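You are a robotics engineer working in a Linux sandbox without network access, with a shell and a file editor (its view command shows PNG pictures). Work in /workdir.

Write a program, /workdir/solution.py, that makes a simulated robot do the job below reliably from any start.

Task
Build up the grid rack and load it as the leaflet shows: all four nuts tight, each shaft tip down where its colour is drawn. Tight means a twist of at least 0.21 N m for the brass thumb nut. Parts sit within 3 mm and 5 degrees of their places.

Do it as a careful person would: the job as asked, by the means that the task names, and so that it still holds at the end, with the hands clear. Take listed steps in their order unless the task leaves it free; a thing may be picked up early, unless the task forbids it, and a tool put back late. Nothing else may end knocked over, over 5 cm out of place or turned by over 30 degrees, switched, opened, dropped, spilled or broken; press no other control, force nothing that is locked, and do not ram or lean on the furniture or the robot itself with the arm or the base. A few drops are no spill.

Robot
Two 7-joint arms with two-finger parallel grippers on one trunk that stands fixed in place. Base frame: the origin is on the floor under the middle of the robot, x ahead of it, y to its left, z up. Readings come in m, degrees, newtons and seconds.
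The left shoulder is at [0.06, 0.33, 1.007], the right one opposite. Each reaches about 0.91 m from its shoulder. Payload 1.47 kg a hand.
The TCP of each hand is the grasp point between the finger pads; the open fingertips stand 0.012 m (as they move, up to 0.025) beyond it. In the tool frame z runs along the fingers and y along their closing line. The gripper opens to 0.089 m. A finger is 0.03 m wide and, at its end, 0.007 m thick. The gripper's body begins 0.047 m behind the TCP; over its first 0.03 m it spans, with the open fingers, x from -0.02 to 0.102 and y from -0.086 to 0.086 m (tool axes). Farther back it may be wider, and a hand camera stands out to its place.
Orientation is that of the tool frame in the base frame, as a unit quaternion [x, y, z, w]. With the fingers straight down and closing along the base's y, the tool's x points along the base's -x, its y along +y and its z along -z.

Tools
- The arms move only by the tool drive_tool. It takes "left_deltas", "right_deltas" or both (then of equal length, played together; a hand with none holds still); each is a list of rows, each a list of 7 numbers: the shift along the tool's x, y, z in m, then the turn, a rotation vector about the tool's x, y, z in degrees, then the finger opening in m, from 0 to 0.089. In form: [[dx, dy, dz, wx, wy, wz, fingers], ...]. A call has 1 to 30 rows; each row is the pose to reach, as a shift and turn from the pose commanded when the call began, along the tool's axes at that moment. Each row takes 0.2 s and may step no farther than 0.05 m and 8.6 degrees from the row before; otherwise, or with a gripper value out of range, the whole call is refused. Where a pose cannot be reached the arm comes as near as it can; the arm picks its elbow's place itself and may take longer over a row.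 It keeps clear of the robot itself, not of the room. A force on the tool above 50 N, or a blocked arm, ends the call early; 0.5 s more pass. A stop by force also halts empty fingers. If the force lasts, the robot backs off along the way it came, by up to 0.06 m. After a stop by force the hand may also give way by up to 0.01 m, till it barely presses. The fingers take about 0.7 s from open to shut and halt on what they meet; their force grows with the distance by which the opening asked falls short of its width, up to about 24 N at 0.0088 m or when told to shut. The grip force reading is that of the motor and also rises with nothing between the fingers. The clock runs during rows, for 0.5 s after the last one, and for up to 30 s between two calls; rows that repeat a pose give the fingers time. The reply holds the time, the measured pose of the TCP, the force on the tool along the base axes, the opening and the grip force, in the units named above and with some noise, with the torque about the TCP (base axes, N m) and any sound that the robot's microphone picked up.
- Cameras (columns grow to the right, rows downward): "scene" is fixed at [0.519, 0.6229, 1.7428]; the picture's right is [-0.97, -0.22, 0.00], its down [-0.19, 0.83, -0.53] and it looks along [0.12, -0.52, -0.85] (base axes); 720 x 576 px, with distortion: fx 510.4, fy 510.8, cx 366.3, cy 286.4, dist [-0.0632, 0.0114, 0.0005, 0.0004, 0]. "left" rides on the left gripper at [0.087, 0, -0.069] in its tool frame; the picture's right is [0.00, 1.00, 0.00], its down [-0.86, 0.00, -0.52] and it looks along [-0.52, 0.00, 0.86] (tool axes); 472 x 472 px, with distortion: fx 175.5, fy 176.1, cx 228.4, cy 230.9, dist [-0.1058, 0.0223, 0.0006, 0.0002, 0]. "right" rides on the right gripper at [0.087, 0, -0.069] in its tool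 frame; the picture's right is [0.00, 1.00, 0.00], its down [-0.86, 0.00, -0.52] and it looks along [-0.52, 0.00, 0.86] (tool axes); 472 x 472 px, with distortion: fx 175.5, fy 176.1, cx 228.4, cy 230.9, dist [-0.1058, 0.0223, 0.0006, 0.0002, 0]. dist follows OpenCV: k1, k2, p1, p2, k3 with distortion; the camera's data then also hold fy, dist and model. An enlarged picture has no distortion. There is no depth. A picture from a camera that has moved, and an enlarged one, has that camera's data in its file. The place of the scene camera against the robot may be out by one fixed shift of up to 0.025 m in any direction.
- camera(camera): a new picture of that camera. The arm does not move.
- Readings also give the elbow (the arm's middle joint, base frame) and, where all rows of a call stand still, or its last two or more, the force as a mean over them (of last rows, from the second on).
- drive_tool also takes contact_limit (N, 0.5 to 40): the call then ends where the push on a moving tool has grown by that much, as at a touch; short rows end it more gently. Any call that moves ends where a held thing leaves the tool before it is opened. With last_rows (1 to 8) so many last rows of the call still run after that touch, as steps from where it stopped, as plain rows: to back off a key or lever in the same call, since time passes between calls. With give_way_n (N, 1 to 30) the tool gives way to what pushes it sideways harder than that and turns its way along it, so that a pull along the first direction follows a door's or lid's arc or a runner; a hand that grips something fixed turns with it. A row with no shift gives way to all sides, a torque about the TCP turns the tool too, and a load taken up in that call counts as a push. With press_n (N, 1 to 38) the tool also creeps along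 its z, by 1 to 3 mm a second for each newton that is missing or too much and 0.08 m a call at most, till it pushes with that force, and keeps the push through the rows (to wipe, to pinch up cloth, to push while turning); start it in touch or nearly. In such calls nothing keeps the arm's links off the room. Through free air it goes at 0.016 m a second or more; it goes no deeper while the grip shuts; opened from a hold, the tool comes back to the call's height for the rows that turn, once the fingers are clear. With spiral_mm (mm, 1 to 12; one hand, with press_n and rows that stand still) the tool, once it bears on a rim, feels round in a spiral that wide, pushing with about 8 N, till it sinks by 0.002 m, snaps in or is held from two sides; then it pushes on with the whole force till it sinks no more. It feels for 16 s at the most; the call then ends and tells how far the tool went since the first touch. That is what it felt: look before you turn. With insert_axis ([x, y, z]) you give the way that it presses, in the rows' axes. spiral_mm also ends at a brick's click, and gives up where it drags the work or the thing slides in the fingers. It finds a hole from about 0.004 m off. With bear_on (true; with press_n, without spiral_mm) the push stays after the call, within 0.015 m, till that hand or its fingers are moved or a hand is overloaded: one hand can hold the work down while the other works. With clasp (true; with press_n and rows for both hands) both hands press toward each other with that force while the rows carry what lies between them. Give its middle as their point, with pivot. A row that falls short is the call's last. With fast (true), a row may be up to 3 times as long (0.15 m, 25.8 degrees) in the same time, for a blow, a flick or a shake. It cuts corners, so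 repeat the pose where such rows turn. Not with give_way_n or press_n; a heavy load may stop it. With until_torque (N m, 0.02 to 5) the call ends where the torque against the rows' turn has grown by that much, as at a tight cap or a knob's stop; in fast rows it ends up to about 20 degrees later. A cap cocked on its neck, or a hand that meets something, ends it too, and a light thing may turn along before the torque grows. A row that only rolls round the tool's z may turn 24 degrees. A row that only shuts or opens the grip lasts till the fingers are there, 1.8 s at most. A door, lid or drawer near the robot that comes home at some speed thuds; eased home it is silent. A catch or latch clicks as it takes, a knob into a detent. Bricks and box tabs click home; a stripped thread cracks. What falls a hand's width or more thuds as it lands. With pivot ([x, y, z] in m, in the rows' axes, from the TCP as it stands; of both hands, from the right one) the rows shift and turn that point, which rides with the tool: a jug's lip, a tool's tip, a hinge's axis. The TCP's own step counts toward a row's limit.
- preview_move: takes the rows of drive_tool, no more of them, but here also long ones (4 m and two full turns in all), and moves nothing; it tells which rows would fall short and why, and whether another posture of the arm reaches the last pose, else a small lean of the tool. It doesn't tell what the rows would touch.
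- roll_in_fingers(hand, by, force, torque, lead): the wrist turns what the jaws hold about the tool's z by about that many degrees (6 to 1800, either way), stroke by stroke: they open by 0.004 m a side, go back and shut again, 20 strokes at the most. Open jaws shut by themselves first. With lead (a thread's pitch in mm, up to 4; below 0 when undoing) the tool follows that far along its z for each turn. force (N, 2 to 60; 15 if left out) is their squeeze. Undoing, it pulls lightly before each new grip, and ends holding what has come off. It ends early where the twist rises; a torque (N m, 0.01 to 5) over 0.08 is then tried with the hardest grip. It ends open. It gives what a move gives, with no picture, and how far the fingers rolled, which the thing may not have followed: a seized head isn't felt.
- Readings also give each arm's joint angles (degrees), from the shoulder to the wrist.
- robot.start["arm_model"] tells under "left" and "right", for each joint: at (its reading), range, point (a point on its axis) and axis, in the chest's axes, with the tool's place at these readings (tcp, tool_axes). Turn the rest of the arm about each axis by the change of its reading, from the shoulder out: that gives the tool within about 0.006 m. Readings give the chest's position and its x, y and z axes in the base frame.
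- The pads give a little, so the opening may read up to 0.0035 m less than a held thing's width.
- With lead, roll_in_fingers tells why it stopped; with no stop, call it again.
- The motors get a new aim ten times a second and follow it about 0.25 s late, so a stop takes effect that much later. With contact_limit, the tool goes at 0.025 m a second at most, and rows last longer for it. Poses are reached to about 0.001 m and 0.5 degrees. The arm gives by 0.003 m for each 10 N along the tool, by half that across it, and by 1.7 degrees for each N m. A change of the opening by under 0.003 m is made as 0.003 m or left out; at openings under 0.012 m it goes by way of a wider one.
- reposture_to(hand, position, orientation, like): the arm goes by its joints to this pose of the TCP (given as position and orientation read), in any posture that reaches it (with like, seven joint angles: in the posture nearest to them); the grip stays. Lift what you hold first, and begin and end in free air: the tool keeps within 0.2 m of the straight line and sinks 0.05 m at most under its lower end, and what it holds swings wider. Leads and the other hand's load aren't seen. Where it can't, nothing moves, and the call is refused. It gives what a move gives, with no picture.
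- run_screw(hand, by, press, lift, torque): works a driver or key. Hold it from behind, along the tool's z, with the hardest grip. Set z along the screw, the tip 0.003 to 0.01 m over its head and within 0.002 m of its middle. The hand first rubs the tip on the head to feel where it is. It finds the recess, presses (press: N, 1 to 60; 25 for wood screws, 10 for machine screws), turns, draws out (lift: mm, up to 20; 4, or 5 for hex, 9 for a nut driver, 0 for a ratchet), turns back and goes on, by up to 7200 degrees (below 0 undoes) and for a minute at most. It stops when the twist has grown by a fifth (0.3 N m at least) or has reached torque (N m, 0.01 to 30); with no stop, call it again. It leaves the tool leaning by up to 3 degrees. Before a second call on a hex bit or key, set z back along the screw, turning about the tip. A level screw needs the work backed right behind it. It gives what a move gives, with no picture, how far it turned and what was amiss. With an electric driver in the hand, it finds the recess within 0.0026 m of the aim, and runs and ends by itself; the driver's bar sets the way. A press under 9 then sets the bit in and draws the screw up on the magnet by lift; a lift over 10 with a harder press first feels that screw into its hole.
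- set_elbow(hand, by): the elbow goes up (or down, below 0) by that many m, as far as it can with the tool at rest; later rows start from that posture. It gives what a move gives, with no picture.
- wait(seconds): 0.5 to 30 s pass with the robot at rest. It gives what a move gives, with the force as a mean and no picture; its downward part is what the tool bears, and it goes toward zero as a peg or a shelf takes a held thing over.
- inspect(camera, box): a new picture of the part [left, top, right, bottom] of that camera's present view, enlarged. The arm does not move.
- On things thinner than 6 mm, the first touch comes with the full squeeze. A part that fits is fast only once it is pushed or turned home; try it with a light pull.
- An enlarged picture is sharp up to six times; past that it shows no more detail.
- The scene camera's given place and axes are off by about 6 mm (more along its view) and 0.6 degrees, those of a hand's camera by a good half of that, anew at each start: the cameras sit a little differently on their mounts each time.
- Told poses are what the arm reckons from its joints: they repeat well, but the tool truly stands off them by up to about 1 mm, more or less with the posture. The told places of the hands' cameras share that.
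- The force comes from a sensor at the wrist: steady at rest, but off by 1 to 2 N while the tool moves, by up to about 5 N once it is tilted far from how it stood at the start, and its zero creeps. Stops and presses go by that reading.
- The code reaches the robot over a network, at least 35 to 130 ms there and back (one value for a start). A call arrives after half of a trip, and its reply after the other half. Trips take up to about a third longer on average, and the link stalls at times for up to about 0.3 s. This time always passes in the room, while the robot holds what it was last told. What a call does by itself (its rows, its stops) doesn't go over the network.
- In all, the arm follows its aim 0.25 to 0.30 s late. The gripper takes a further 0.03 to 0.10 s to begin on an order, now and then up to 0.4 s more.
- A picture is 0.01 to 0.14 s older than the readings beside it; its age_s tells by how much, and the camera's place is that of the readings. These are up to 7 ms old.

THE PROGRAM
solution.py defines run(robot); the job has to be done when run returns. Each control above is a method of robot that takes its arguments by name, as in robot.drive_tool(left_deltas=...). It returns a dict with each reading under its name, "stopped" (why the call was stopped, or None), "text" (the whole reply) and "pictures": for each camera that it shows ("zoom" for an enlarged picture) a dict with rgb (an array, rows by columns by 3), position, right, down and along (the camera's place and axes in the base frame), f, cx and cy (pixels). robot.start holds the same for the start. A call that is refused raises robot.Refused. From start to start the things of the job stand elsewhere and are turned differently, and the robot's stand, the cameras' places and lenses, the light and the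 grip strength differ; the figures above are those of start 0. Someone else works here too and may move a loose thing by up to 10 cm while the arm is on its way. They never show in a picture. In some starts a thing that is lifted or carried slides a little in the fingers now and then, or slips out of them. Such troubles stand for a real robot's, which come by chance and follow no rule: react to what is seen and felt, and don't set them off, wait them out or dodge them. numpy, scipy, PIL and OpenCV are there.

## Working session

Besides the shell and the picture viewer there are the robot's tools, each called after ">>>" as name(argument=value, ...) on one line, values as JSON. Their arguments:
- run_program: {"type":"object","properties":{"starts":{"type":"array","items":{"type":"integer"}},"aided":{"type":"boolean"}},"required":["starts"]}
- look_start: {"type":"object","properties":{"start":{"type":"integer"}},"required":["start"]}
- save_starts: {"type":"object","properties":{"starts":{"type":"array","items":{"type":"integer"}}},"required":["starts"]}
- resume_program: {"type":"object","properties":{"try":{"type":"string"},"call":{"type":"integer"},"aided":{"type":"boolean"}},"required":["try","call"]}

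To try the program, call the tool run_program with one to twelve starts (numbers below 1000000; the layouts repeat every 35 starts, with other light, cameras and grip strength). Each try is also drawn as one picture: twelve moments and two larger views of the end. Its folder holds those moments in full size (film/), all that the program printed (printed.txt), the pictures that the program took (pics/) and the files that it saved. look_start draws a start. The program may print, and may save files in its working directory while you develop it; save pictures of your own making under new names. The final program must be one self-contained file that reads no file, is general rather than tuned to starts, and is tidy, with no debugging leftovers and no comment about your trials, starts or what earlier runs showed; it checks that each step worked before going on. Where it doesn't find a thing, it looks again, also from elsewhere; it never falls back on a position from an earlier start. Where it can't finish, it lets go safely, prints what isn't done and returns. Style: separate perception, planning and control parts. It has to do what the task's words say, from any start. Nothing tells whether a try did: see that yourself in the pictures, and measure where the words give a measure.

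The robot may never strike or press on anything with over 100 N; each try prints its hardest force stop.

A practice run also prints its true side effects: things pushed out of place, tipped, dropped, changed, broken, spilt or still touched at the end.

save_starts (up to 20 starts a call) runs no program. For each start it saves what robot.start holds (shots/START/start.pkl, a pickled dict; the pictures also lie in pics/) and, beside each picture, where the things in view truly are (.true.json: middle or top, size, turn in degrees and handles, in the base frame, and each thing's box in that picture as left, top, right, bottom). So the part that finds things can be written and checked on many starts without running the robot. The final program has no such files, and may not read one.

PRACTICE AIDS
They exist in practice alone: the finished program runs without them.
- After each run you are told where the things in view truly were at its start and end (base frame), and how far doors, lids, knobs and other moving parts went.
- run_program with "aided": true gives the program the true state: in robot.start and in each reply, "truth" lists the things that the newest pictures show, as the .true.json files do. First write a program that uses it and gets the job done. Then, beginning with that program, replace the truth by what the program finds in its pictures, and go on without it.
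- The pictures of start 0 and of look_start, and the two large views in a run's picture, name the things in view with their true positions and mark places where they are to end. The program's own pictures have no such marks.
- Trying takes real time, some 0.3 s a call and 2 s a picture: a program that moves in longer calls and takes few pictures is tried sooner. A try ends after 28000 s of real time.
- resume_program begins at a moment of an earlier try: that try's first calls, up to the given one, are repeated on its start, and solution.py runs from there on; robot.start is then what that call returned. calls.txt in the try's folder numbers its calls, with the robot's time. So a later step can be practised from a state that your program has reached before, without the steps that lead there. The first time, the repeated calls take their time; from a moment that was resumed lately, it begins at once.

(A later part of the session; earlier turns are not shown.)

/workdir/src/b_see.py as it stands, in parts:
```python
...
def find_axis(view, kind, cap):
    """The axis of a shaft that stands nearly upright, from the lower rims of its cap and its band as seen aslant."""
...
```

>>> run_program(starts=[376,384,383,379,381,368,351,355,359,362,365,372])

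```text
start 376: the program ran to its end; ended at 2403 s after 1099 calls; force stops 0; side effects: none; picture: runs/040_start376/film.png
truly, at the start (base frame, m): grid plate middle [0.78, 0.41, 0.763], turned -90.0 degrees; tall spacer middle [0.632, 0.487, 0.799], turned -90.0 degrees; tall spacer middle [0.632, 0.422, 0.799], turned -90.0 degrees; tall spacer middle [0.632, 0.357, 0.799], turned -90.0 degrees; tall spacer middle [0.632, 0.292, 0.799], turned -90.0 degrees; red banded shaft middle [0.71, -0.14, 0.78], turned 0.0 degrees; blue banded shaft middle [0.71, -0.198, 0.78], turned 0.0 degrees; blue banded shaft middle [0.71, -0.256, 0.78], turned 0.0 degrees; red banded shaft middle [0.71, -0.314, 0.78], turned 0.0 degrees; blue banded shaft middle [0.71, -0.372, 0.78], turned 0.0 degrees; red banded shaft middle [0.71, -0.43, 0.78], turned 0.0 degrees; brass thumb nut middle [0.629, 0.137, 0.747], turned 51.0 degrees; brass thumb nut middle [0.613, -0.001, 0.747], turned 131.0 degrees; brass thumb nut middle [0.645, 0.071, 0.747], turned -11.0 degrees; brass thumb nut middle [0.61, -0.062, 0.747], turned -108.0 degrees
truly, at the end (base frame, m): grid plate middle [0.77, 0.08, 0.888], turned -90.0 degrees; tall spacer middle [0.697, 0.199, 0.834], turned -86.0 degrees; tall spacer middle [0.696, -0.039, 0.834], turned -131.0 degrees; tall spacer middle [0.844, 0.198, 0.834], turned -99.0 degrees; tall spacer middle [0.844, -0.039, 0.834], turned -115.0 degrees; red banded shaft middle [0.811, 0.002, 0.848], turned 103.0 degrees; blue banded shaft middle [0.811, 0.079, 0.848], turned 108.0 degrees; blue banded shaft middle [0.813, 0.159, 0.848], turned 153.0 degrees; red banded shaft middle [0.728, 0.002, 0.848], turned 140.0 degrees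; blue banded shaft middle [0.729, 0.08, 0.848], turned 146.0 degrees; red banded shaft middle [0.729, 0.157, 0.848], turned 112.0 degrees; brass thumb nut middle [0.844, 0.199, 0.897], turned 42.0 degrees; brass thumb nut middle [0.696, -0.039, 0.897], turned 76.0 degrees; brass thumb nut middle [0.696, 0.199, 0.897], turned -10.0 degrees; brass thumb nut middle [0.844, -0.039, 0.897], turned -154.0 degrees
end 15

start 384: the program ran to its end; ended at 2693 s after 1293 calls; force stops 0; side effects: none; picture: runs/040_start384/film.png
truly, at the start (base frame, m): grid plate middle [0.78, 0.41, 0.763], turned -90.0 degrees; tall spacer middle [0.632, 0.487, 0.799], turned -90.0 degrees; tall spacer middle [0.632, 0.422, 0.799], turned -90.0 degrees; tall spacer middle [0.632, 0.357, 0.799], turned -90.0 degrees; tall spacer middle [0.632, 0.292, 0.799], turned -90.0 degrees; red banded shaft middle [0.71, -0.14, 0.78], turned 0.0 degrees; blue banded shaft middle [0.71, -0.198, 0.78], turned 0.0 degrees; blue banded shaft middle [0.71, -0.256, 0.78], turned 0.0 degrees; red banded shaft middle [0.71, -0.314, 0.78], turned 0.0 degrees; blue banded shaft middle [0.71, -0.372, 0.78], turned 0.0 degrees; red banded shaft middle [0.71, -0.43, 0.78], turned 0.0 degrees; brass thumb nut middle [0.62, 0.175, 0.747], turned -170.0 degrees; brass thumb nut middle [0.606, -0.065, 0.747], turned 174.0 degrees; brass thumb nut middle [0.697, 0.281, 0.747], turned 33.0 degrees; brass thumb nut middle [0.612, 0.054, 0.747], turned 155.0 degrees
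truly, at the end (base frame, m): grid plate middle [0.769, 0.081, 0.888], turned -90.0 degrees; tall spacer middle [0.696, 0.199, 0.834], turned -87.0 degrees; tall spacer middle [0.696, -0.04, 0.834], turned -130.0 degrees; tall spacer middle [0.844, 0.198, 0.834], turned -99.0 degrees; tall spacer middle [0.844, -0.039, 0.834], turned -118.0 degrees; red banded shaft middle [0.813, 0.0, 0.848], turned 103.0 degrees; blue banded shaft middle [0.813, 0.08, 0.848], turned 108.0 degrees; blue banded shaft middle [0.812, 0.159, 0.848], turned 152.0 degrees; red banded shaft middle [0.729, 0.001, 0.848], turned 139.0 degrees; blue banded shaft middle [0.729, 0.081, 0.848], turned 145.0 degrees; red banded shaft middle [0.731, 0.16, 0.848], turned 108.0 degrees; brass thumb nut middle [0.844, 0.199, 0.897], turned 171.0 degrees; brass thumb nut middle [0.844, -0.039, 0.897], turned 134.0 degrees; brass thumb nut middle [0.696, 0.199, 0.897], turned 13.0 degrees; brass thumb nut middle [0.696, -0.039, 0.897], turned -3.0 degrees
end 15

start 383: the program ran to its end; ended at 2645 s after 1204 calls; force stops 0; side effects: none; picture: runs/040_start383/film.png
truly, at the start (base frame, m): grid plate middle [0.78, 0.36, 0.763], turned -90.0 degrees; tall spacer middle [0.632, 0.437, 0.799], turned -90.0 degrees; tall spacer middle [0.632, 0.372, 0.799], turned -90.0 degrees; tall spacer middle [0.632, 0.307, 0.799], turned -90.0 degrees; tall spacer middle [0.632, 0.242, 0.799], turned -90.0 degrees; red banded shaft middle [0.71, -0.19, 0.78], turned 0.0 degrees; blue banded shaft middle [0.71, -0.248, 0.78], turned 0.0 degrees; blue banded shaft middle [0.71, -0.306, 0.78], turned 0.0 degrees; red banded shaft middle [0.71, -0.364, 0.78], turned 0.0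 degrees; blue banded shaft middle [0.71, -0.422, 0.78], turned 0.0 degrees; red banded shaft middle [0.71, -0.48, 0.78], turned 0.0 degrees; brass thumb nut middle [0.627, 0.04, 0.747], turned -20.0 degrees; brass thumb nut middle [0.587, 0.327, 0.747], turned -100.0 degrees; brass thumb nut middle [0.622, -0.026, 0.747], turned -152.0 degrees; brass thumb nut middle [0.621, -0.128, 0.747], turned -151.0 degrees
truly, at the end (base frame, m): grid plate middle [0.769, 0.031, 0.888], turned -90.0 degrees; tall spacer middle [0.696, 0.149, 0.834], turned -81.0 degrees; tall spacer middle [0.696, -0.088, 0.834], turned -123.0 degrees; tall spacer middle [0.845, 0.149, 0.834], turned -103.0 degrees; tall spacer middle [0.844, -0.089, 0.834], turned -123.0 degrees; red banded shaft middle [0.812, -0.048, 0.848], turned 100.0 degrees; blue banded shaft middle [0.812, 0.029, 0.848], turned 104.0 degrees; blue banded shaft middle [0.812, 0.109, 0.848], turned 149.0 degrees; red banded shaft middle [0.729, -0.05, 0.848], turned 139.0 degrees; blue banded shaft middle [0.729, 0.03, 0.848], turned 143.0 degrees; red banded shaft middle [0.729, 0.109, 0.848], turned 108.0 degrees; brass thumb nut middle [0.696, 0.149, 0.897], turned -30.0 degrees; brass thumb nut middle [0.844, 0.149, 0.897], turned -146.0 degrees; brass thumb nut middle [0.696, -0.089, 0.897], turned 175.0 degrees; brass thumb nut middle [0.844, -0.089, 0.897], turned -158.0 degrees
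end 15

start 379: the program ran to its end; ended at 2477 s after 1157 calls; force stops 0; side effects: none; picture: runs/040_start379/film.png
truly, at the start (base frame, m): grid plate middle [0.78, 0.31, 0.763], turned -90.0 degrees; tall spacer middle [0.632, 0.387, 0.799], turned -90.0 degrees; tall spacer middle [0.632, 0.322, 0.799], turned -90.0 degrees; tall spacer middle [0.632, 0.257, 0.799], turned -90.0 degrees; tall spacer middle [0.632, 0.192, 0.799], turned -90.0 degrees; red banded shaft middle [0.71, -0.24, 0.78], turned 0.0 degrees; blue banded shaft middle [0.71, -0.298, 0.78], turned 0.0 degrees; blue banded shaft middle [0.71, -0.356, 0.78], turned 0.0 degrees; red banded shaft middle [0.71, -0.414, 0.78], turned 0.0 degrees; blue banded shaft middle [0.71, -0.472, 0.78], turned 0.0 degrees; red banded shaft middle [0.71, -0.53, 0.78], turned 0.0 degrees; brass thumb nut middle [0.588, 0.201, 0.747], turned 172.0 degrees; brass thumb nut middle [0.641, 0.13, 0.747], turned 111.0 degrees; brass thumb nut middle [0.592, -0.003, 0.747], turned 18.0 degrees; brass thumb nut middle [0.611, -0.18, 0.747], turned 7.0 degrees
truly, at the end (base frame, m): grid plate middle [0.769, -0.02, 0.888], turned -90.0 degrees; tall spacer middle [0.696, 0.099, 0.834], turned -120.0 degrees; tall spacer middle [0.695, -0.139, 0.834], turned -137.0 degrees; tall spacer middle [0.844, 0.099, 0.834], turned -107.0 degrees; tall spacer middle [0.844, -0.139, 0.834], turned -117.0 degrees; red banded shaft middle [0.811, -0.099, 0.848], turned 97.0 degrees; blue banded shaft middle [0.813, -0.021, 0.848], turned 101.0 degrees; blue banded shaft middle [0.812, 0.059, 0.848], turned 146.0 degrees; red banded shaft middle [0.73, -0.099, 0.848], turned 134.0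 degrees; blue banded shaft middle [0.73, -0.02, 0.848], turned 138.0 degrees; red banded shaft middle [0.729, 0.06, 0.848], turned 104.0 degrees; brass thumb nut middle [0.844, 0.099, 0.897], turned 142.0 degrees; brass thumb nut middle [0.696, 0.099, 0.897], turned 30.0 degrees; brass thumb nut middle [0.696, -0.139, 0.897], turned -13.0 degrees; brass thumb nut middle [0.844, -0.139, 0.897], turned 22.0 degrees
end 15

start 381: the program ran to its end; ended at 1802 s after 747 calls; force stops 0; side effects: none; picture: runs/040_start381/film.png
truly, at the start (base frame, m): grid plate middle [0.73, 0.41, 0.763], turned -90.0 degrees; tall spacer middle [0.582, 0.487, 0.799], turned -90.0 degrees; tall spacer middle [0.582, 0.422, 0.799], turned -90.0 degrees; tall spacer middle [0.582, 0.357, 0.799], turned -90.0 degrees; tall spacer middle [0.582, 0.292, 0.799], turned -90.0 degrees; red banded shaft middle [0.66, -0.14, 0.78], turned 0.0 degrees; blue banded shaft middle [0.66, -0.198, 0.78], turned 0.0 degrees; blue banded shaft middle [0.66, -0.256, 0.78], turned 0.0 degrees; red banded shaft middle [0.66, -0.314, 0.78], turned 0.0 degrees; blue banded shaft middle [0.66, -0.372, 0.78], turned 0.0 degrees; red banded shaft middle [0.66, -0.43, 0.78], turned 0.0 degrees; brass thumb nut middle [0.576, 0.211, 0.747], turned -122.0 degrees; brass thumb nut middle [0.572, 0.134, 0.747], turned -110.0 degrees; brass thumb nut middle [0.555, 0.019, 0.747], turned 79.0 degrees; brass thumb nut middle [0.576, -0.048, 0.747], turned 118.0 degrees
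truly, at the end (base frame, m): grid plate middle [0.73, 0.41, 0.763], turned -90.0 degrees; tall spacer middle [0.582, 0.487, 0.799], turned -90.0 degrees; tall spacer middle [0.582, 0.422, 0.799], turned -90.0 degrees; tall spacer middle [0.575, 0.081, 0.793], turned -135.0 degrees; tall spacer middle [0.794, -0.038, 0.834], turned -112.0 degrees; red banded shaft middle [0.706, 0.243, 0.792], turned 163.0 degrees; blue banded shaft middle [0.66, -0.198, 0.78], turned 0.0 degrees; blue banded shaft middle [0.66, -0.256, 0.78], turned 0.0 degrees; red banded shaft middle [0.66, -0.314, 0.78], turned 0.0 degrees; blue banded shaft middle [0.66, -0.372, 0.78], turned 0.0 degrees; red banded shaft middle [0.66, -0.43, 0.78], turned 0.0 degrees; brass thumb nut middle [0.576, 0.211, 0.747], turned -122.0 degrees; brass thumb nut middle [0.572, 0.134, 0.747], turned -110.0 degrees; brass thumb nut middle [0.555, 0.019, 0.747], turned 79.0 degrees; brass thumb nut middle [0.576, -0.048, 0.747], turned 118.0 degrees
Stopped, as the fingers missed the spacer. Not done: fit spacer 2, fit
end 1

start 368: the program ran to its end; ended at 2901 s after 1265 calls; force stops 0; side effects: none; picture: runs/040_start368/film.png
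truly, at the start (base frame, m): grid plate middle [0.73, 0.36, 0.763], turned -90.0 degrees; tall spacer middle [0.582, 0.437, 0.799], turned -90.0 degrees; tall spacer middle [0.582, 0.372, 0.799], turned -90.0 degrees; tall spacer middle [0.582, 0.307, 0.799], turned -90.0 degrees; tall spacer middle [0.582, 0.242, 0.799], turned -90.0 degrees; red banded shaft middle [0.66, -0.19, 0.78], turned 0.0 degrees; blue banded shaft middle [0.66, -0.248, 0.78], turned 0.0 degrees; blue banded shaft middle [0.66, -0.306, 0.78], turned 0.0 degrees; red banded shaft middle [0.66, -0.364, 0.78], turned 0.0 degrees; blue banded shaft middle [0.66, -0.422, 0.78], turned 0.0 degrees; red banded shaft middle [0.66, -0.48, 0.78], turned 0.0 degrees; brass thumb nut middle [0.568, 0.128, 0.747], turned 133.0 degrees; brass thumb nut middle [0.572, 0.07, 0.747], turned 138.0 degrees; brass thumb nut middle [0.83, 0.13, 0.748], turned -48.0 degrees; brass thumb nut middle [0.796, -0.264, 0.747], turned -98.0 degrees
truly, at the end (base frame, m): grid plate middle [0.721, 0.031, 0.888], turned -90.0 degrees; tall spacer middle [0.646, 0.149, 0.834], turned -82.0 degrees; tall spacer middle [0.646, -0.089, 0.834], turned -125.0 degrees; tall spacer middle [0.794, -0.089, 0.834], turned -120.0 degrees; red banded shaft middle [0.679, 0.109, 0.848], turned 106.0 degrees; blue banded shaft middle [0.761, 0.03, 0.848], turned 102.0 degrees; blue banded shaft middle [0.761, 0.109, 0.848], turned 109.0 degrees; red banded shaft middle [0.762, -0.049, 0.848], turned 98.0 degrees; blue banded shaft middle [0.679, 0.029, 0.848], turned 100.0 degrees; red banded shaft middle [0.679, -0.049, 0.848], turned 52.0 degrees; brass thumb nut middle [0.646, 0.149, 0.897], turned 140.0 degrees; brass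 thumb nut middle [0.646, -0.089, 0.897], turned 106.0 degrees; brass thumb nut middle [0.794, 0.149, 0.897], turned -66.0 degrees; brass thumb nut middle [0.794, -0.089, 0.897], turned -124.0 degrees
end 15

start 351: the program ran to its end; ended at 2496 s after 1129 calls; force stops 0; side effects: none; picture: runs/040_start351/film.png
truly, at the start (base frame, m): grid plate middle [0.78, 0.31, 0.763], turned -90.0 degrees; tall spacer middle [0.632, 0.387, 0.799], turned -90.0 degrees; tall spacer middle [0.632, 0.322, 0.799], turned -90.0 degrees; tall spacer middle [0.632, 0.257, 0.799], turned -90.0 degrees; tall spacer middle [0.632, 0.192, 0.799], turned -90.0 degrees; red banded shaft middle [0.71, -0.24, 0.78], turned 0.0 degrees; blue banded shaft middle [0.71, -0.298, 0.78], turned 0.0 degrees; blue banded shaft middle [0.71, -0.356, 0.78], turned 0.0 degrees; red banded shaft middle [0.71, -0.414, 0.78], turned 0.0 degrees; blue banded shaft middle [0.71, -0.472, 0.78], turned 0.0 degrees; red banded shaft middle [0.71, -0.53, 0.78], turned 0.0 degrees; brass thumb nut middle [0.59, 0.196, 0.747], turned -74.0 degrees; brass thumb nut middle [0.603, -0.047, 0.747], turned -122.0 degrees; brass thumb nut middle [0.613, -0.162, 0.747], turned -21.0 degrees; brass thumb nut middle [0.888, -0.226, 0.747], turned -29.0 degrees
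truly, at the end (base frame, m): grid plate middle [0.769, -0.019, 0.888], turned -90.0 degrees; tall spacer middle [0.696, 0.099, 0.834], turned -120.0 degrees; tall spacer middle [0.696, -0.139, 0.834], turned -126.0 degrees; tall spacer middle [0.844, 0.099, 0.834], turned -110.0 degrees; tall spacer middle [0.844, -0.139, 0.834], turned -117.0 degrees; red banded shaft middle [0.811, -0.099, 0.848], turned 98.0 degrees; blue banded shaft middle [0.812, -0.021, 0.848], turned 101.0 degrees; blue banded shaft middle [0.812, 0.059, 0.848], turned 146.0 degrees; red banded shaft middle [0.729, -0.099, 0.848], turned 134.0 degrees; blue banded shaft middle [0.729, -0.02, 0.848], turned 138.0 degrees; red banded shaft middle [0.729, 0.06, 0.848], turned 105.0 degrees; brass thumb nut middle [0.844, 0.099, 0.897], turned -103.0 degrees; brass thumb nut middle [0.696, 0.099, 0.897], turned -148.0 degrees; brass thumb nut middle [0.696, -0.139, 0.897], turned -46.0 degrees; brass thumb nut middle [0.844, -0.139, 0.897], turned -69.0 degrees
end 15

start 355: the program ran to its end; ended at 2667 s after 1240 calls; force stops 0; side effects: none; picture: runs/040_start355/film.png
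truly, at the start (base frame, m): grid plate middle [0.73, 0.36, 0.763], turned -90.0 degrees; tall spacer middle [0.582, 0.437, 0.799], turned -90.0 degrees; tall spacer middle [0.582, 0.372, 0.799], turned -90.0 degrees; tall spacer middle [0.582, 0.307, 0.799], turned -90.0 degrees; tall spacer middle [0.582, 0.242, 0.799], turned -90.0 degrees; red banded shaft middle [0.66, -0.19, 0.78], turned 0.0 degrees; blue banded shaft middle [0.66, -0.248, 0.78], turned 0.0 degrees; blue banded shaft middle [0.66, -0.306, 0.78], turned 0.0 degrees; red banded shaft middle [0.66, -0.364, 0.78], turned 0.0 degrees; blue banded shaft middle [0.66, -0.422, 0.78], turned 0.0 degrees; red banded shaft middle [0.66, -0.48, 0.78], turned 0.0 degrees; brass thumb nut middle [0.57, 0.123, 0.747], turned -30.0 degrees; brass thumb nut middle [0.647, 0.235, 0.747], turned -141.0 degrees; brass thumb nut middle [0.581, 0.021, 0.747], turned -88.0 degrees; brass thumb nut middle [0.594, -0.04, 0.747], turned 60.0 degrees
truly, at the end (base frame, m): grid plate middle [0.72, 0.031, 0.888], turned -90.0 degrees; tall spacer middle [0.646, -0.088, 0.834], turned -125.0 degrees; tall spacer middle [0.794, -0.09, 0.834], turned -134.0 degrees; red banded shaft middle [0.761, -0.049, 0.848], turned 98.0 degrees; blue banded shaft middle [0.761, 0.03, 0.848], turned 103.0 degrees; blue banded shaft middle [0.761, 0.109, 0.848], turned 153.0 degrees; red banded shaft middle [0.679, -0.049, 0.848], turned 134.0 degrees; blue banded shaft middle [0.68, 0.03, 0.848], turned 140.0 degrees; red banded shaft middle [0.679, 0.11, 0.848], turned 107.0 degrees; brass thumb nut middle [0.794, 0.149, 0.897], turned -79.0 degrees; brass thumb nut middle [0.646, 0.149, 0.897], turned -170.0 degrees; brass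 thumb nut middle [0.646, -0.089, 0.897], turned -121.0 degrees; brass thumb nut middle [0.794, -0.089, 0.897], turned 19.0 degrees
end 15

start 359: the program ran to its end; ended at 2307 s after 1055 calls; force stops 0; side effects: none; picture: runs/040_start359/film.png
truly, at the start (base frame, m): grid plate middle [0.78, 0.41, 0.763], turned -90.0 degrees; tall spacer middle [0.632, 0.487, 0.799], turned -90.0 degrees; tall spacer middle [0.632, 0.422, 0.799], turned -90.0 degrees; tall spacer middle [0.632, 0.357, 0.799], turned -90.0 degrees; tall spacer middle [0.632, 0.292, 0.799], turned -90.0 degrees; red banded shaft middle [0.71, -0.14, 0.78], turned 0.0 degrees; blue banded shaft middle [0.71, -0.198, 0.78], turned 0.0 degrees; blue banded shaft middle [0.71, -0.256, 0.78], turned 0.0 degrees; red banded shaft middle [0.71, -0.314, 0.78], turned 0.0 degrees; blue banded shaft middle [0.71, -0.372, 0.78], turned 0.0 degrees; red banded shaft middle [0.71, -0.43, 0.78], turned 0.0 degrees; brass thumb nut middle [0.598, 0.213, 0.747], turned 90.0 degrees; brass thumb nut middle [0.628, -0.047, 0.747], turned -84.0 degrees; brass thumb nut middle [0.646, 0.101, 0.747], turned -160.0 degrees
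truly, at the end (base frame, m): grid plate middle [0.769, 0.08, 0.888], turned -90.0 degrees; tall spacer middle [0.696, 0.199, 0.834], turned -86.0 degrees; tall spacer middle [0.696, -0.039, 0.834], turned -130.0 degrees; tall spacer middle [0.844, 0.198, 0.834], turned -110.0 degrees; tall spacer middle [0.844, -0.04, 0.834], turned -115.0 degrees; red banded shaft middle [0.811, 0.0, 0.848], turned 102.0 degrees; blue banded shaft middle [0.811, 0.08, 0.848], turned 108.0 degrees; blue banded shaft middle [0.813, 0.159, 0.848], turned 152.0 degrees; red banded shaft middle [0.729, 0.001, 0.848], turned 140.0 degrees; blue banded shaft middle [0.729, 0.079, 0.848], turned 146.0 degrees; red banded shaft middle [0.729, 0.158, 0.848], turned 113.0 degrees; brass thumb nut middle [0.844, 0.199, 0.897], turned 70.0 degrees; brass thumb nut middle [0.696, 0.199, 0.897], turned 85.0 degrees; brass thumb nut middle [0.844, -0.039, 0.897], turned -130.0 degrees; brass thumb nut middle [0.696, -0.039, 0.897], turned 139.0 degrees
end 15

start 362: the program ran to its end; ended at 2537 s after 1174 calls; force stops 0; side effects: none; picture: runs/040_start362/film.png
truly, at the start (base frame, m): grid plate middle [0.73, 0.41, 0.763], turned -90.0 degrees; tall spacer middle [0.582, 0.487, 0.799], turned -90.0 degrees; tall spacer middle [0.582, 0.422, 0.799], turned -90.0 degrees; tall spacer middle [0.582, 0.357, 0.799], turned -90.0 degrees; tall spacer middle [0.582, 0.292, 0.799], turned -90.0 degrees; red banded shaft middle [0.66, -0.14, 0.78], turned 0.0 degrees; blue banded shaft middle [0.66, -0.198, 0.78], turned 0.0 degrees; blue banded shaft middle [0.66, -0.256, 0.78], turned 0.0 degrees; red banded shaft middle [0.66, -0.314, 0.78], turned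 0.0 degrees; blue banded shaft middle [0.66, -0.372, 0.78], turned 0.0 degrees; red banded shaft middle [0.66, -0.43, 0.78], turned 0.0 degrees; brass thumb nut middle [0.867, 0.199, 0.747], turned -29.0 degrees; brass thumb nut middle [0.572, 0.096, 0.747], turned -152.0 degrees; brass thumb nut middle [0.546, 0.235, 0.747], turned 61.0 degrees; brass thumb nut middle [0.569, -0.066, 0.747], turned -120.0 degrees
truly, at the end (base frame, m): grid plate middle [0.719, 0.08, 0.888], turned -90.0 degrees; tall spacer middle [0.646, 0.199, 0.834], turned -88.0 degrees; tall spacer middle [0.646, -0.039, 0.834], turned -132.0 degrees; tall spacer middle [0.794, 0.2, 0.834], turned -100.0 degrees; tall spacer middle [0.794, -0.039, 0.834], turned -117.0 degrees; red banded shaft middle [0.763, 0.0, 0.848], turned 100.0 degrees; blue banded shaft middle [0.76, 0.08, 0.848], turned 106.0 degrees; blue banded shaft middle [0.761, 0.16, 0.848], turned 152.0 degrees; red banded shaft middle [0.678, 0.0, 0.848], turned 144.0 degrees; blue banded shaft middle [0.679, 0.08, 0.848], turned 144.0 degrees; red banded shaft middle [0.679, 0.158, 0.848], turned 112.0 degrees; brass thumb nut middle [0.794, 0.199, 0.897], turned -28.0 degrees; brass thumb nut middle [0.646, -0.039, 0.897], turned 170.0 degrees; brass thumb nut middle [0.646, 0.199, 0.897], turned 75.0 degrees; brass thumb nut middle [0.794, -0.039, 0.897], turned -170.0 degrees
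end 15

start 365: the program ran to its end; ended at 2583 s after 1360 calls; force stops 0; side effects: none; picture: runs/040_start365/film.png
truly, at the start (base frame, m): grid plate middle [0.73, 0.46, 0.763], turned -90.0 degrees; tall spacer middle [0.582, 0.537, 0.799], turned -90.0 degrees; tall spacer middle [0.582, 0.472, 0.799], turned -90.0 degrees; tall spacer middle [0.582, 0.407, 0.799], turned -90.0 degrees; tall spacer middle [0.582, 0.342, 0.799], turned -90.0 degrees; red banded shaft middle [0.66, -0.09, 0.78], turned 0.0 degrees; blue banded shaft middle [0.66, -0.148, 0.78], turned 0.0 degrees; blue banded shaft middle [0.66, -0.206, 0.78], turned 0.0 degrees; red banded shaft middle [0.66, -0.264, 0.78], turned 0.0 degrees; blue banded shaft middle [0.66, -0.322, 0.78], turned 0.0 degrees; red banded shaft middle [0.66, -0.38, 0.78], turned 0.0 degrees; brass thumb nut middle [0.522, 0.314, 0.747], turned 45.0 degrees; brass thumb nut middle [0.576, 0.089, 0.747], turned 106.0 degrees; brass thumb nut middle [0.579, 0.19, 0.747], turned -140.0 degrees; brass thumb nut middle [0.542, -0.031, 0.747], turned -140.0 degrees
truly, at the end (base frame, m): grid plate middle [0.72, 0.13, 0.888], turned -90.0 degrees; tall spacer middle [0.646, 0.249, 0.834], turned -83.0 degrees; tall spacer middle [0.646, 0.011, 0.834], turned -138.0 degrees; tall spacer middle [0.794, 0.012, 0.834], turned -114.0 degrees; red banded shaft middle [0.76, 0.051, 0.848], turned 104.0 degrees; blue banded shaft middle [0.761, 0.131, 0.848], turned 112.0 degrees; blue banded shaft middle [0.762, 0.208, 0.848], turned 157.0 degrees; red banded shaft middle [0.68, 0.05, 0.848], turned 146.0 degrees; blue banded shaft middle [0.68, 0.13, 0.848], turned 151.0 degrees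; red banded shaft middle [0.68, 0.209, 0.848], turned 116.0 degrees; brass thumb nut middle [0.794, 0.249, 0.897], turned 12.0 degrees; brass thumb nut middle [0.646, 0.011, 0.897], turned 87.0 degrees; brass thumb nut middle [0.646, 0.249, 0.897], turned -118.0 degrees; brass thumb nut middle [0.794, 0.011, 0.897], turned 161.0 degrees
end 15

start 372: the program ran to its end; ended at 2524 s after 1133 calls; force stops 0; side effects: none; picture: runs/040_start372/film.png
truly, at the start (base frame, m): grid plate middle [0.73, 0.36, 0.763], turned -90.0 degrees; tall spacer middle [0.582, 0.437, 0.799], turned -90.0 degrees; tall spacer middle [0.582, 0.372, 0.799], turned -90.0 degrees; tall spacer middle [0.582, 0.307, 0.799], turned -90.0 degrees; tall spacer middle [0.582, 0.242, 0.799], turned -90.0 degrees; red banded shaft middle [0.66, -0.19, 0.78], turned 0.0 degrees; blue banded shaft middle [0.66, -0.248, 0.78], turned 0.0 degrees; blue banded shaft middle [0.66, -0.306, 0.78], turned 0.0 degrees; red banded shaft middle [0.66, -0.364, 0.78], turned 0.0 degrees; blue banded shaft middle [0.66, -0.422, 0.78], turned 0.0 degrees; red banded shaft middle [0.66, -0.48, 0.78], turned 0.0 degrees; brass thumb nut middle [0.561, -0.108, 0.747], turned -116.0 degrees; brass thumb nut middle [0.582, 0.047, 0.747], turned -80.0 degrees; brass thumb nut middle [0.565, -0.033, 0.747], turned -130.0 degrees; brass thumb nut middle [0.851, -0.317, 0.747], turned 48.0 degrees
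truly, at the end (base frame, m): grid plate middle [0.719, 0.03, 0.888], turned -90.0 degrees; tall spacer middle [0.646, 0.148, 0.834], turned -83.0 degrees; tall spacer middle [0.645, -0.089, 0.834], turned -136.0 degrees; tall spacer middle [0.794, -0.09, 0.834], turned -120.0 degrees; red banded shaft middle [0.762, -0.049, 0.848], turned 97.0 degrees; blue banded shaft middle [0.763, 0.03, 0.848], turned 103.0 degrees; blue banded shaft middle [0.762, 0.108, 0.848], turned 150.0 degrees; red banded shaft middle [0.68, -0.05, 0.848], turned 134.0 degrees; blue banded shaft middle [0.68, 0.029, 0.848], turned 112.0 degrees; red banded shaft middle [0.679, 0.108, 0.848], turned 108.0 degrees; brass thumb nut middle [0.646, -0.089, 0.897], turned -170.0 degrees; brass thumb nut middle [0.794, 0.149, 0.897], turned -129.0 degrees; brass thumb nut middle [0.646, 0.149, 0.897], turned -148.0 degrees; brass thumb nut middle [0.794, -0.089, 0.897], turned 4.0 degrees
end 15
```

```bash
cd /workdir; grep -n "^==\|^!!" runs/040_start381/log.txt | cut -c1-200 | head -90
```

```text
2:== survey []
58:== free_nuts []
59:== install [spacer [0.074 -0.119 0.106] method]
63:== pick [space[583.3, 289.3, 797.5] ax[0.0, 0.0, 1.0] G(left P([583.3, 289.3, 836.5] z[0.784, 0.0, -0.621]) sp12.1 m11.6)]
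75:== present [Hand partial]
153:== install [spacer [0.074 0.119 0.106] method]
157:== pick [space[583.0, 354.2, 797.5] ax[0.0, 0.0, 1.0] G(left P([583.0, 354.2, 836.5] z[0.772, 0.136, -0.621]) sp15.0 m11.6)]
165:== present [Hand partial]
181:!! install the spacer did not go in
182:== install [spacer [0.074 0.119 0.106] method]
183:== present [Hand partial]
199:!! install the spacer did not go in
200:== unload [Hand]
201:== put_down [Hand P([575.4, 80.9, 826.6] z[0.684, -0.382, -0.622]) 0.0383]
209:== seek [spacer [575.4, 77.1, 794.6]]
242:== install [spacer [0.074 0.119 0.106] method]
246:== pick [space[574.2, 82.0, 793.2] ax[0.005, -0.025, 1.0] G(left P([574.4, 81.0, 832.2] z[0.682, -0.364, -0.634]) sp15.0 m10.8)]
257:== present [Hand partial]
273:!! install the spacer did not go in
274:== unload [Hand]
275:== put_down [Hand P([574.7, 81.0, 829.1] z[0.676, -0.377, -0.633]) 0.0383]
282:== seek [spacer [574.7, 76.9, 794.6]]
357:== install [spacer [0.074 0.119 0.106] method]
361:== pick [space[573.5, 79.5, 793.1] ax[0.001, -0.0, 1.0] G(left P([573.5, 79.4, 832.1] z[0.681, -0.387, -0.622]) sp15.0 m10.8)]
373:== present [Hand partial]
389:!! install the spacer did not go in
390:== unload [Hand]
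391:== put_down [Hand P([575.5, 80.5, 828.3] z[0.69, -0.385, -0.613]) 0.0383]
398:== seek [spacer [575.5, 77.1, 794.8]]
577:== install [spacer [0.074 0.119 0.106] method]
581:== rearrange [space[764.2, 253.9, 750.5] ax[-1.0, -0.018, 0.013]]
583:== drag [space[764.2, 253.9, 750.5] ax[-1.0, -0.018, 0.013]]
596:== seek [spacer [764.2, 253.9, 750.5]]
701:!! install the spacer had to be moved first
703:== install [spacer [0.074 0.119 0.106] method]
707:== pick [space[574.7, 80.0, 793.3] ax[0.001, -0.001, 1.0] G(left P([574.8, 80.0, 832.3] z[0.683, -0.383, -0.622]) sp15.0 m10.8)]
718:== present [Hand partial]
730:== unload [Hand]
731:== put_down [Hand P([569.0, 83.8, 843.4] z[0.847, -0.473, -0.242]) 0.0383]
738:== seek [spacer [574.8, 77.3, 795.3]]
775:!! present a part had slid too far in the fingers
777:== install [spacer [0.074 0.119 0.106] method]
781:== pick [space[573.2, 80.7, 793.0] ax[-0.008, -0.001, 1.0] G(left P([572.9, 80.7, 832.0] z[0.735, -0.283, -0.616]) sp15.0 m10.8)]
792:== present [Hand partial]
808:!! install the spacer did not go in
809:== install [spacer [0.074 0.119 0.106] method]
810:== present [Hand partial]
846:!! install the spacer did not go in
847:== unload [Hand]
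848:== put_down [Hand P([576.5, 79.9, 829.4] z[0.697, -0.389, -0.602]) 0.0383]
855:== seek [spacer [575.0, 76.9, 794.3]]
1057:== install [spacer [0.074 0.119 0.106] method]
1061:== pick [space[637.3, -148.5, 805.0] ax[-0.996, -0.069, 0.057] G(left P([598.5, -151.2, 807.3] z[0.565, 0.175, -0.806]) sp2.7 m-4.3)]
1073:== present [Hand partial]
1075:!! present the spacer slipped out of the fingers
1076:== install [spacer [0.074 0.119 0.106] method]
1078:== seek [spacer [711.0, 85.9, 968.8]]
1200:== rearrange [space[707.4, 246.6, 788.5] ax[0.107, -0.871, 0.479]]
1202:== pick [space[707.4, 246.6, 788.5] ax[0.107, -0.871, 0.479] G(left P([710.1, 224.9, 823.3] z[0.018, -0.148, -0.989]) sp13.6 m8.2)]
1215:!! pick the fingers missed the spacer
```

View /workdir/runs/040_start381/film.png

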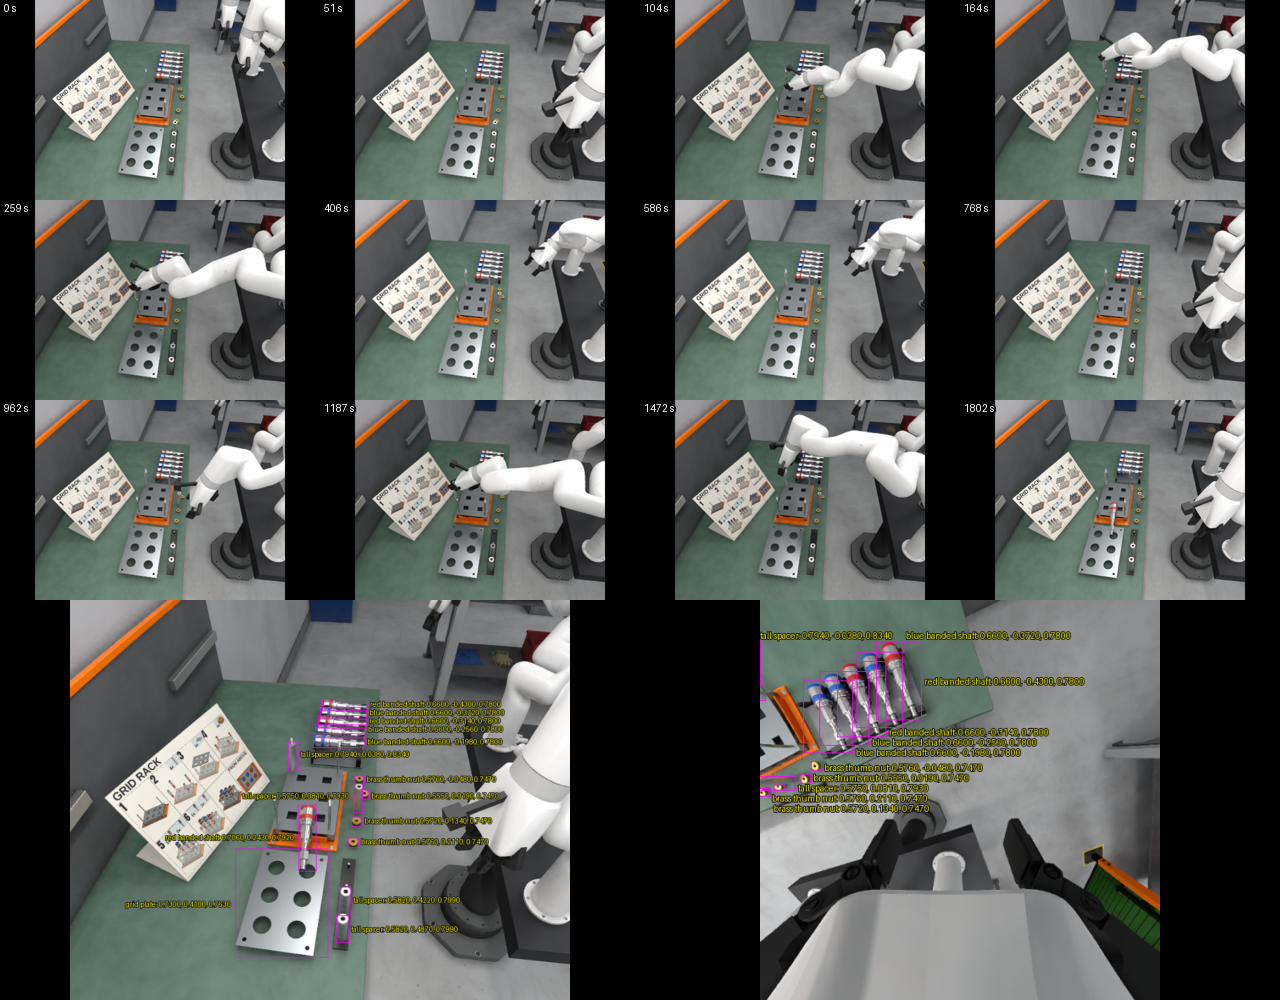

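```bash
cd /workdir; cat > dev/acc3.py <<'EOF'
import re,numpy as np
T={376:((.77,.08),[811,2,811,79,813,159,728,2,729,80,729,157]),
384:((.77,.08),[813,0,813,80,812,159,729,1,729,81,731,160]),
383:((.77,.03),[812,-48,812,29,812,109,729,-50,729,30,729,109]),
379:((.77,-.02),[811,-99,813,-21,812,59,730,-99,730,-20,729,60]),
368:((.72,.03),[762,-49,761,30,761,109,679,-49,679,29,679,109]),
351:((.77,-.02),[811,-99,812,-21,812,59,729,-99,729,-20,729,60]),
355:((.72,.03),[761,-49,761,30,761,109,679,-49,680,30,679,110]),
359:((.77,.08),[811,0,811,80,813,159,729,1,729,79,729,158]),
362:((.72,.08),[763,0,760,80,761,160,678,0,679,80,679,158]),
365:((.72,.13),[760,51,761,131,762,208,680,50,680,130,680,209]),
372:((.72,.03),[762,-49,763,30,762,108,680,-50,680,29,679,108])}
CELLS=np.array([(i*41.3,j*79.2) for i in(1,-1) for j in(-1,0,1)])
num=lambda s:np.array([float(x) for x in re.findall(r'-?\d+\.?\d*',s)])
R=[]
for s,(c,t) in T.items():
    L=open(f'/workdir/runs/040_start{s}/log.txt').read().split('\n'); t=np.array(t,float).reshape(6,2); nom=np.array(c)*1e3+CELLS; out={}
    for i,l in enumerate(L):
        if l.startswith('== centre_shaft'):
            seat=num(l.split('shaft')[2])[:3]; k=np.linalg.norm(nom-seat[:2],axis=1).argmin(); o=[]
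            for m in L[i+1:]:
                if m.startswith('>> arrived') or m.startswith('=='): break
                if m.startswith('>> shaft_offsets') and 'None' not in m: o.append(num(m.split('->')[1])[:9].reshape(3,3)[:,:2])
            out[k]=(seat,o)
    line=[]
    for k,(seat,o) in sorted(out.items()):
        e=t[k]-nom[k]; R.append([*e,*(e-o[-1][2]),*(o[-1][2]-o[-1][0]),len(o),np.hypot(*e)]); line.append('%.1f(%d)'%(np.hypot(*e),len(o)))
        if np.hypot(*e)>1.9 or len(o)>3: print('   ',s,k,e.round(1),[x[[0,2]].tolist() for x in o])
    print(s,' '.join(line))
R=np.array(R); print(R.mean(0).round(2),R.std(0).round(2),R[:,-1].max())
EOF
python dev/acc3.py; for r in runs/040_*; do echo $r thread $(grep -c "== thread_plate" $r/log.txt) noaxis $(grep -c "find_axis.*-> \[0.0,0.0,1000" $r/log.txt) $(grep "^!!" $r/log.txt | cut -c4-70 | sort | uniq -c | tr '\n' ';' | tr -s ' '); done
```

```text
    376 5 [ 0.3 -2.2] [[[1.3, -0.4], [1.5, -0.8]], [[0.8, -1.3], [0.7, -1.5]], [[-0.2, -1.4], [-0.5, -1.5]]]
376 1.2(1) 1.0(2) 1.7(2) 1.4(2) 0.3(2) 2.2(3)
    384 5 [2.3 0.8] [[[-2.2, 1.8], [-3.1, 2.1]], [[-2.4, 2.0], [-2.9, 2.0]], [[-2.9, 2.0], [-2.7, 2.3]], [[-2.0, 1.8], [-4.1, 2.8]], [[-1.8, 1.8], [-4.4, 2.5]], [[1.3, -1.9], [-2.8, 1.7]], [[-1.7, 1.4], [-3.7, 2.8]]]
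384 1.9(3) 1.7(2) 0.7(1) 0.4(1) 1.0(2) 2.4(7)
    383 1 [ 0.7 -1. ] [[[0.0, 1.1], [1.6, 1.2]], [[0.0, 0.7], [1.7, 0.2]], [[-0.0, 1.0], [2.0, 0.2]], [[0.0, -0.1], [1.0, -0.5]]]
383 1.4(1) 1.2(4) 0.7(2) 0.9(2) 0.3(1) 0.4(2)
    379 1 [ 1.7 -1. ] [[[0.0, 0.1], [3.7, 0.1]], [[0.1, 0.1], [3.5, -0.1]], [[0.6, 0.1], [3.0, 0.1]], [[1.0, -0.1], [2.0, -0.8]], [[1.3, -0.4], [1.7, -0.6]]]
379 0.4(1) 2.0(5) 0.7(2) 1.3(2) 1.3(1) 0.9(1)
368 0.7(2) 0.3(3) 0.4(2) 0.4(2) 1.0(3) 0.4(2)
351 0.4(1) 1.2(3) 0.7(2) 0.4(2) 0.3(1) 0.9(1)
355 0.4(2) 0.3(2) 0.4(2) 0.4(2) 1.3(2) 0.9(3)
359 0.9(2) 0.3(2) 1.7(2) 0.4(2) 1.0(2) 1.2(1)
    362 0 [ 1.7 -0.8] [[[0.5, 0.8], [2.2, 0.8]], [[0.8, -0.0], [1.7, 0.2]], [[0.8, -0.5], [2.2, -0.2]], [[1.1, -0.3], [1.4, -0.2]]]
362 1.9(4) 1.3(2) 0.9(1) 1.1(1) 0.3(2) 1.2(2)
365 1.3(1) 1.0(2) 1.4(1) 1.5(2) 1.3(2) 1.3(1)
372 0.7(1) 1.7(1) 1.4(1) 1.5(2) 1.6(1) 1.2(1)
[ 0.47 -0.17  0.23 -0.2   0.08  0.04  1.94  1.  ] [0.75 0.7  0.81 0.42 0.47 0.29 1.03 0.54] 2.435159132377145
runs/040_start351 thread 1 noaxis 0 2 install the grid plate had to be moved first; 2 install the grid plate slipped out of the fingers; 1 present the red shaft slipped out of the fingers;
runs/040_start355 thread 2 noaxis 0 2 present the spacer is not seen in the hand;
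runs/040_start359 thread 1 noaxis 0
runs/040_start362 thread 1 noaxis 0 1 insert_shaft the red shaft did not go in; 1 present the nut slipped out of the fingers;
runs/040_start365 thread 1 noaxis 0
runs/040_start368 thread 1 noaxis 0
runs/040_start372 thread 1 noaxis 0 3 pick the fingers missed the blue shaft;
runs/040_start376 thread 1 noaxis 0
runs/040_start379 thread 6 noaxis 0 1 install the grid plate had to be moved first; 1 thread_plate the grid plate slipped out of the fingers;
runs/040_start381 thread 0 noaxis 0 6 install the spacer did not go in; 1 install the spacer had to be moved first; 1 pick the fingers missed the spacer; 1 present a part had slid too far in the fingers; 1 present the spacer slipped out of the fingers;
runs/040_start383 thread 1 noaxis 0 2 insert_shaft the blue shaft did not go in;
runs/040_start384 thread 1 noaxis 0 2 insert_shaft the red shaft did not go in;
```

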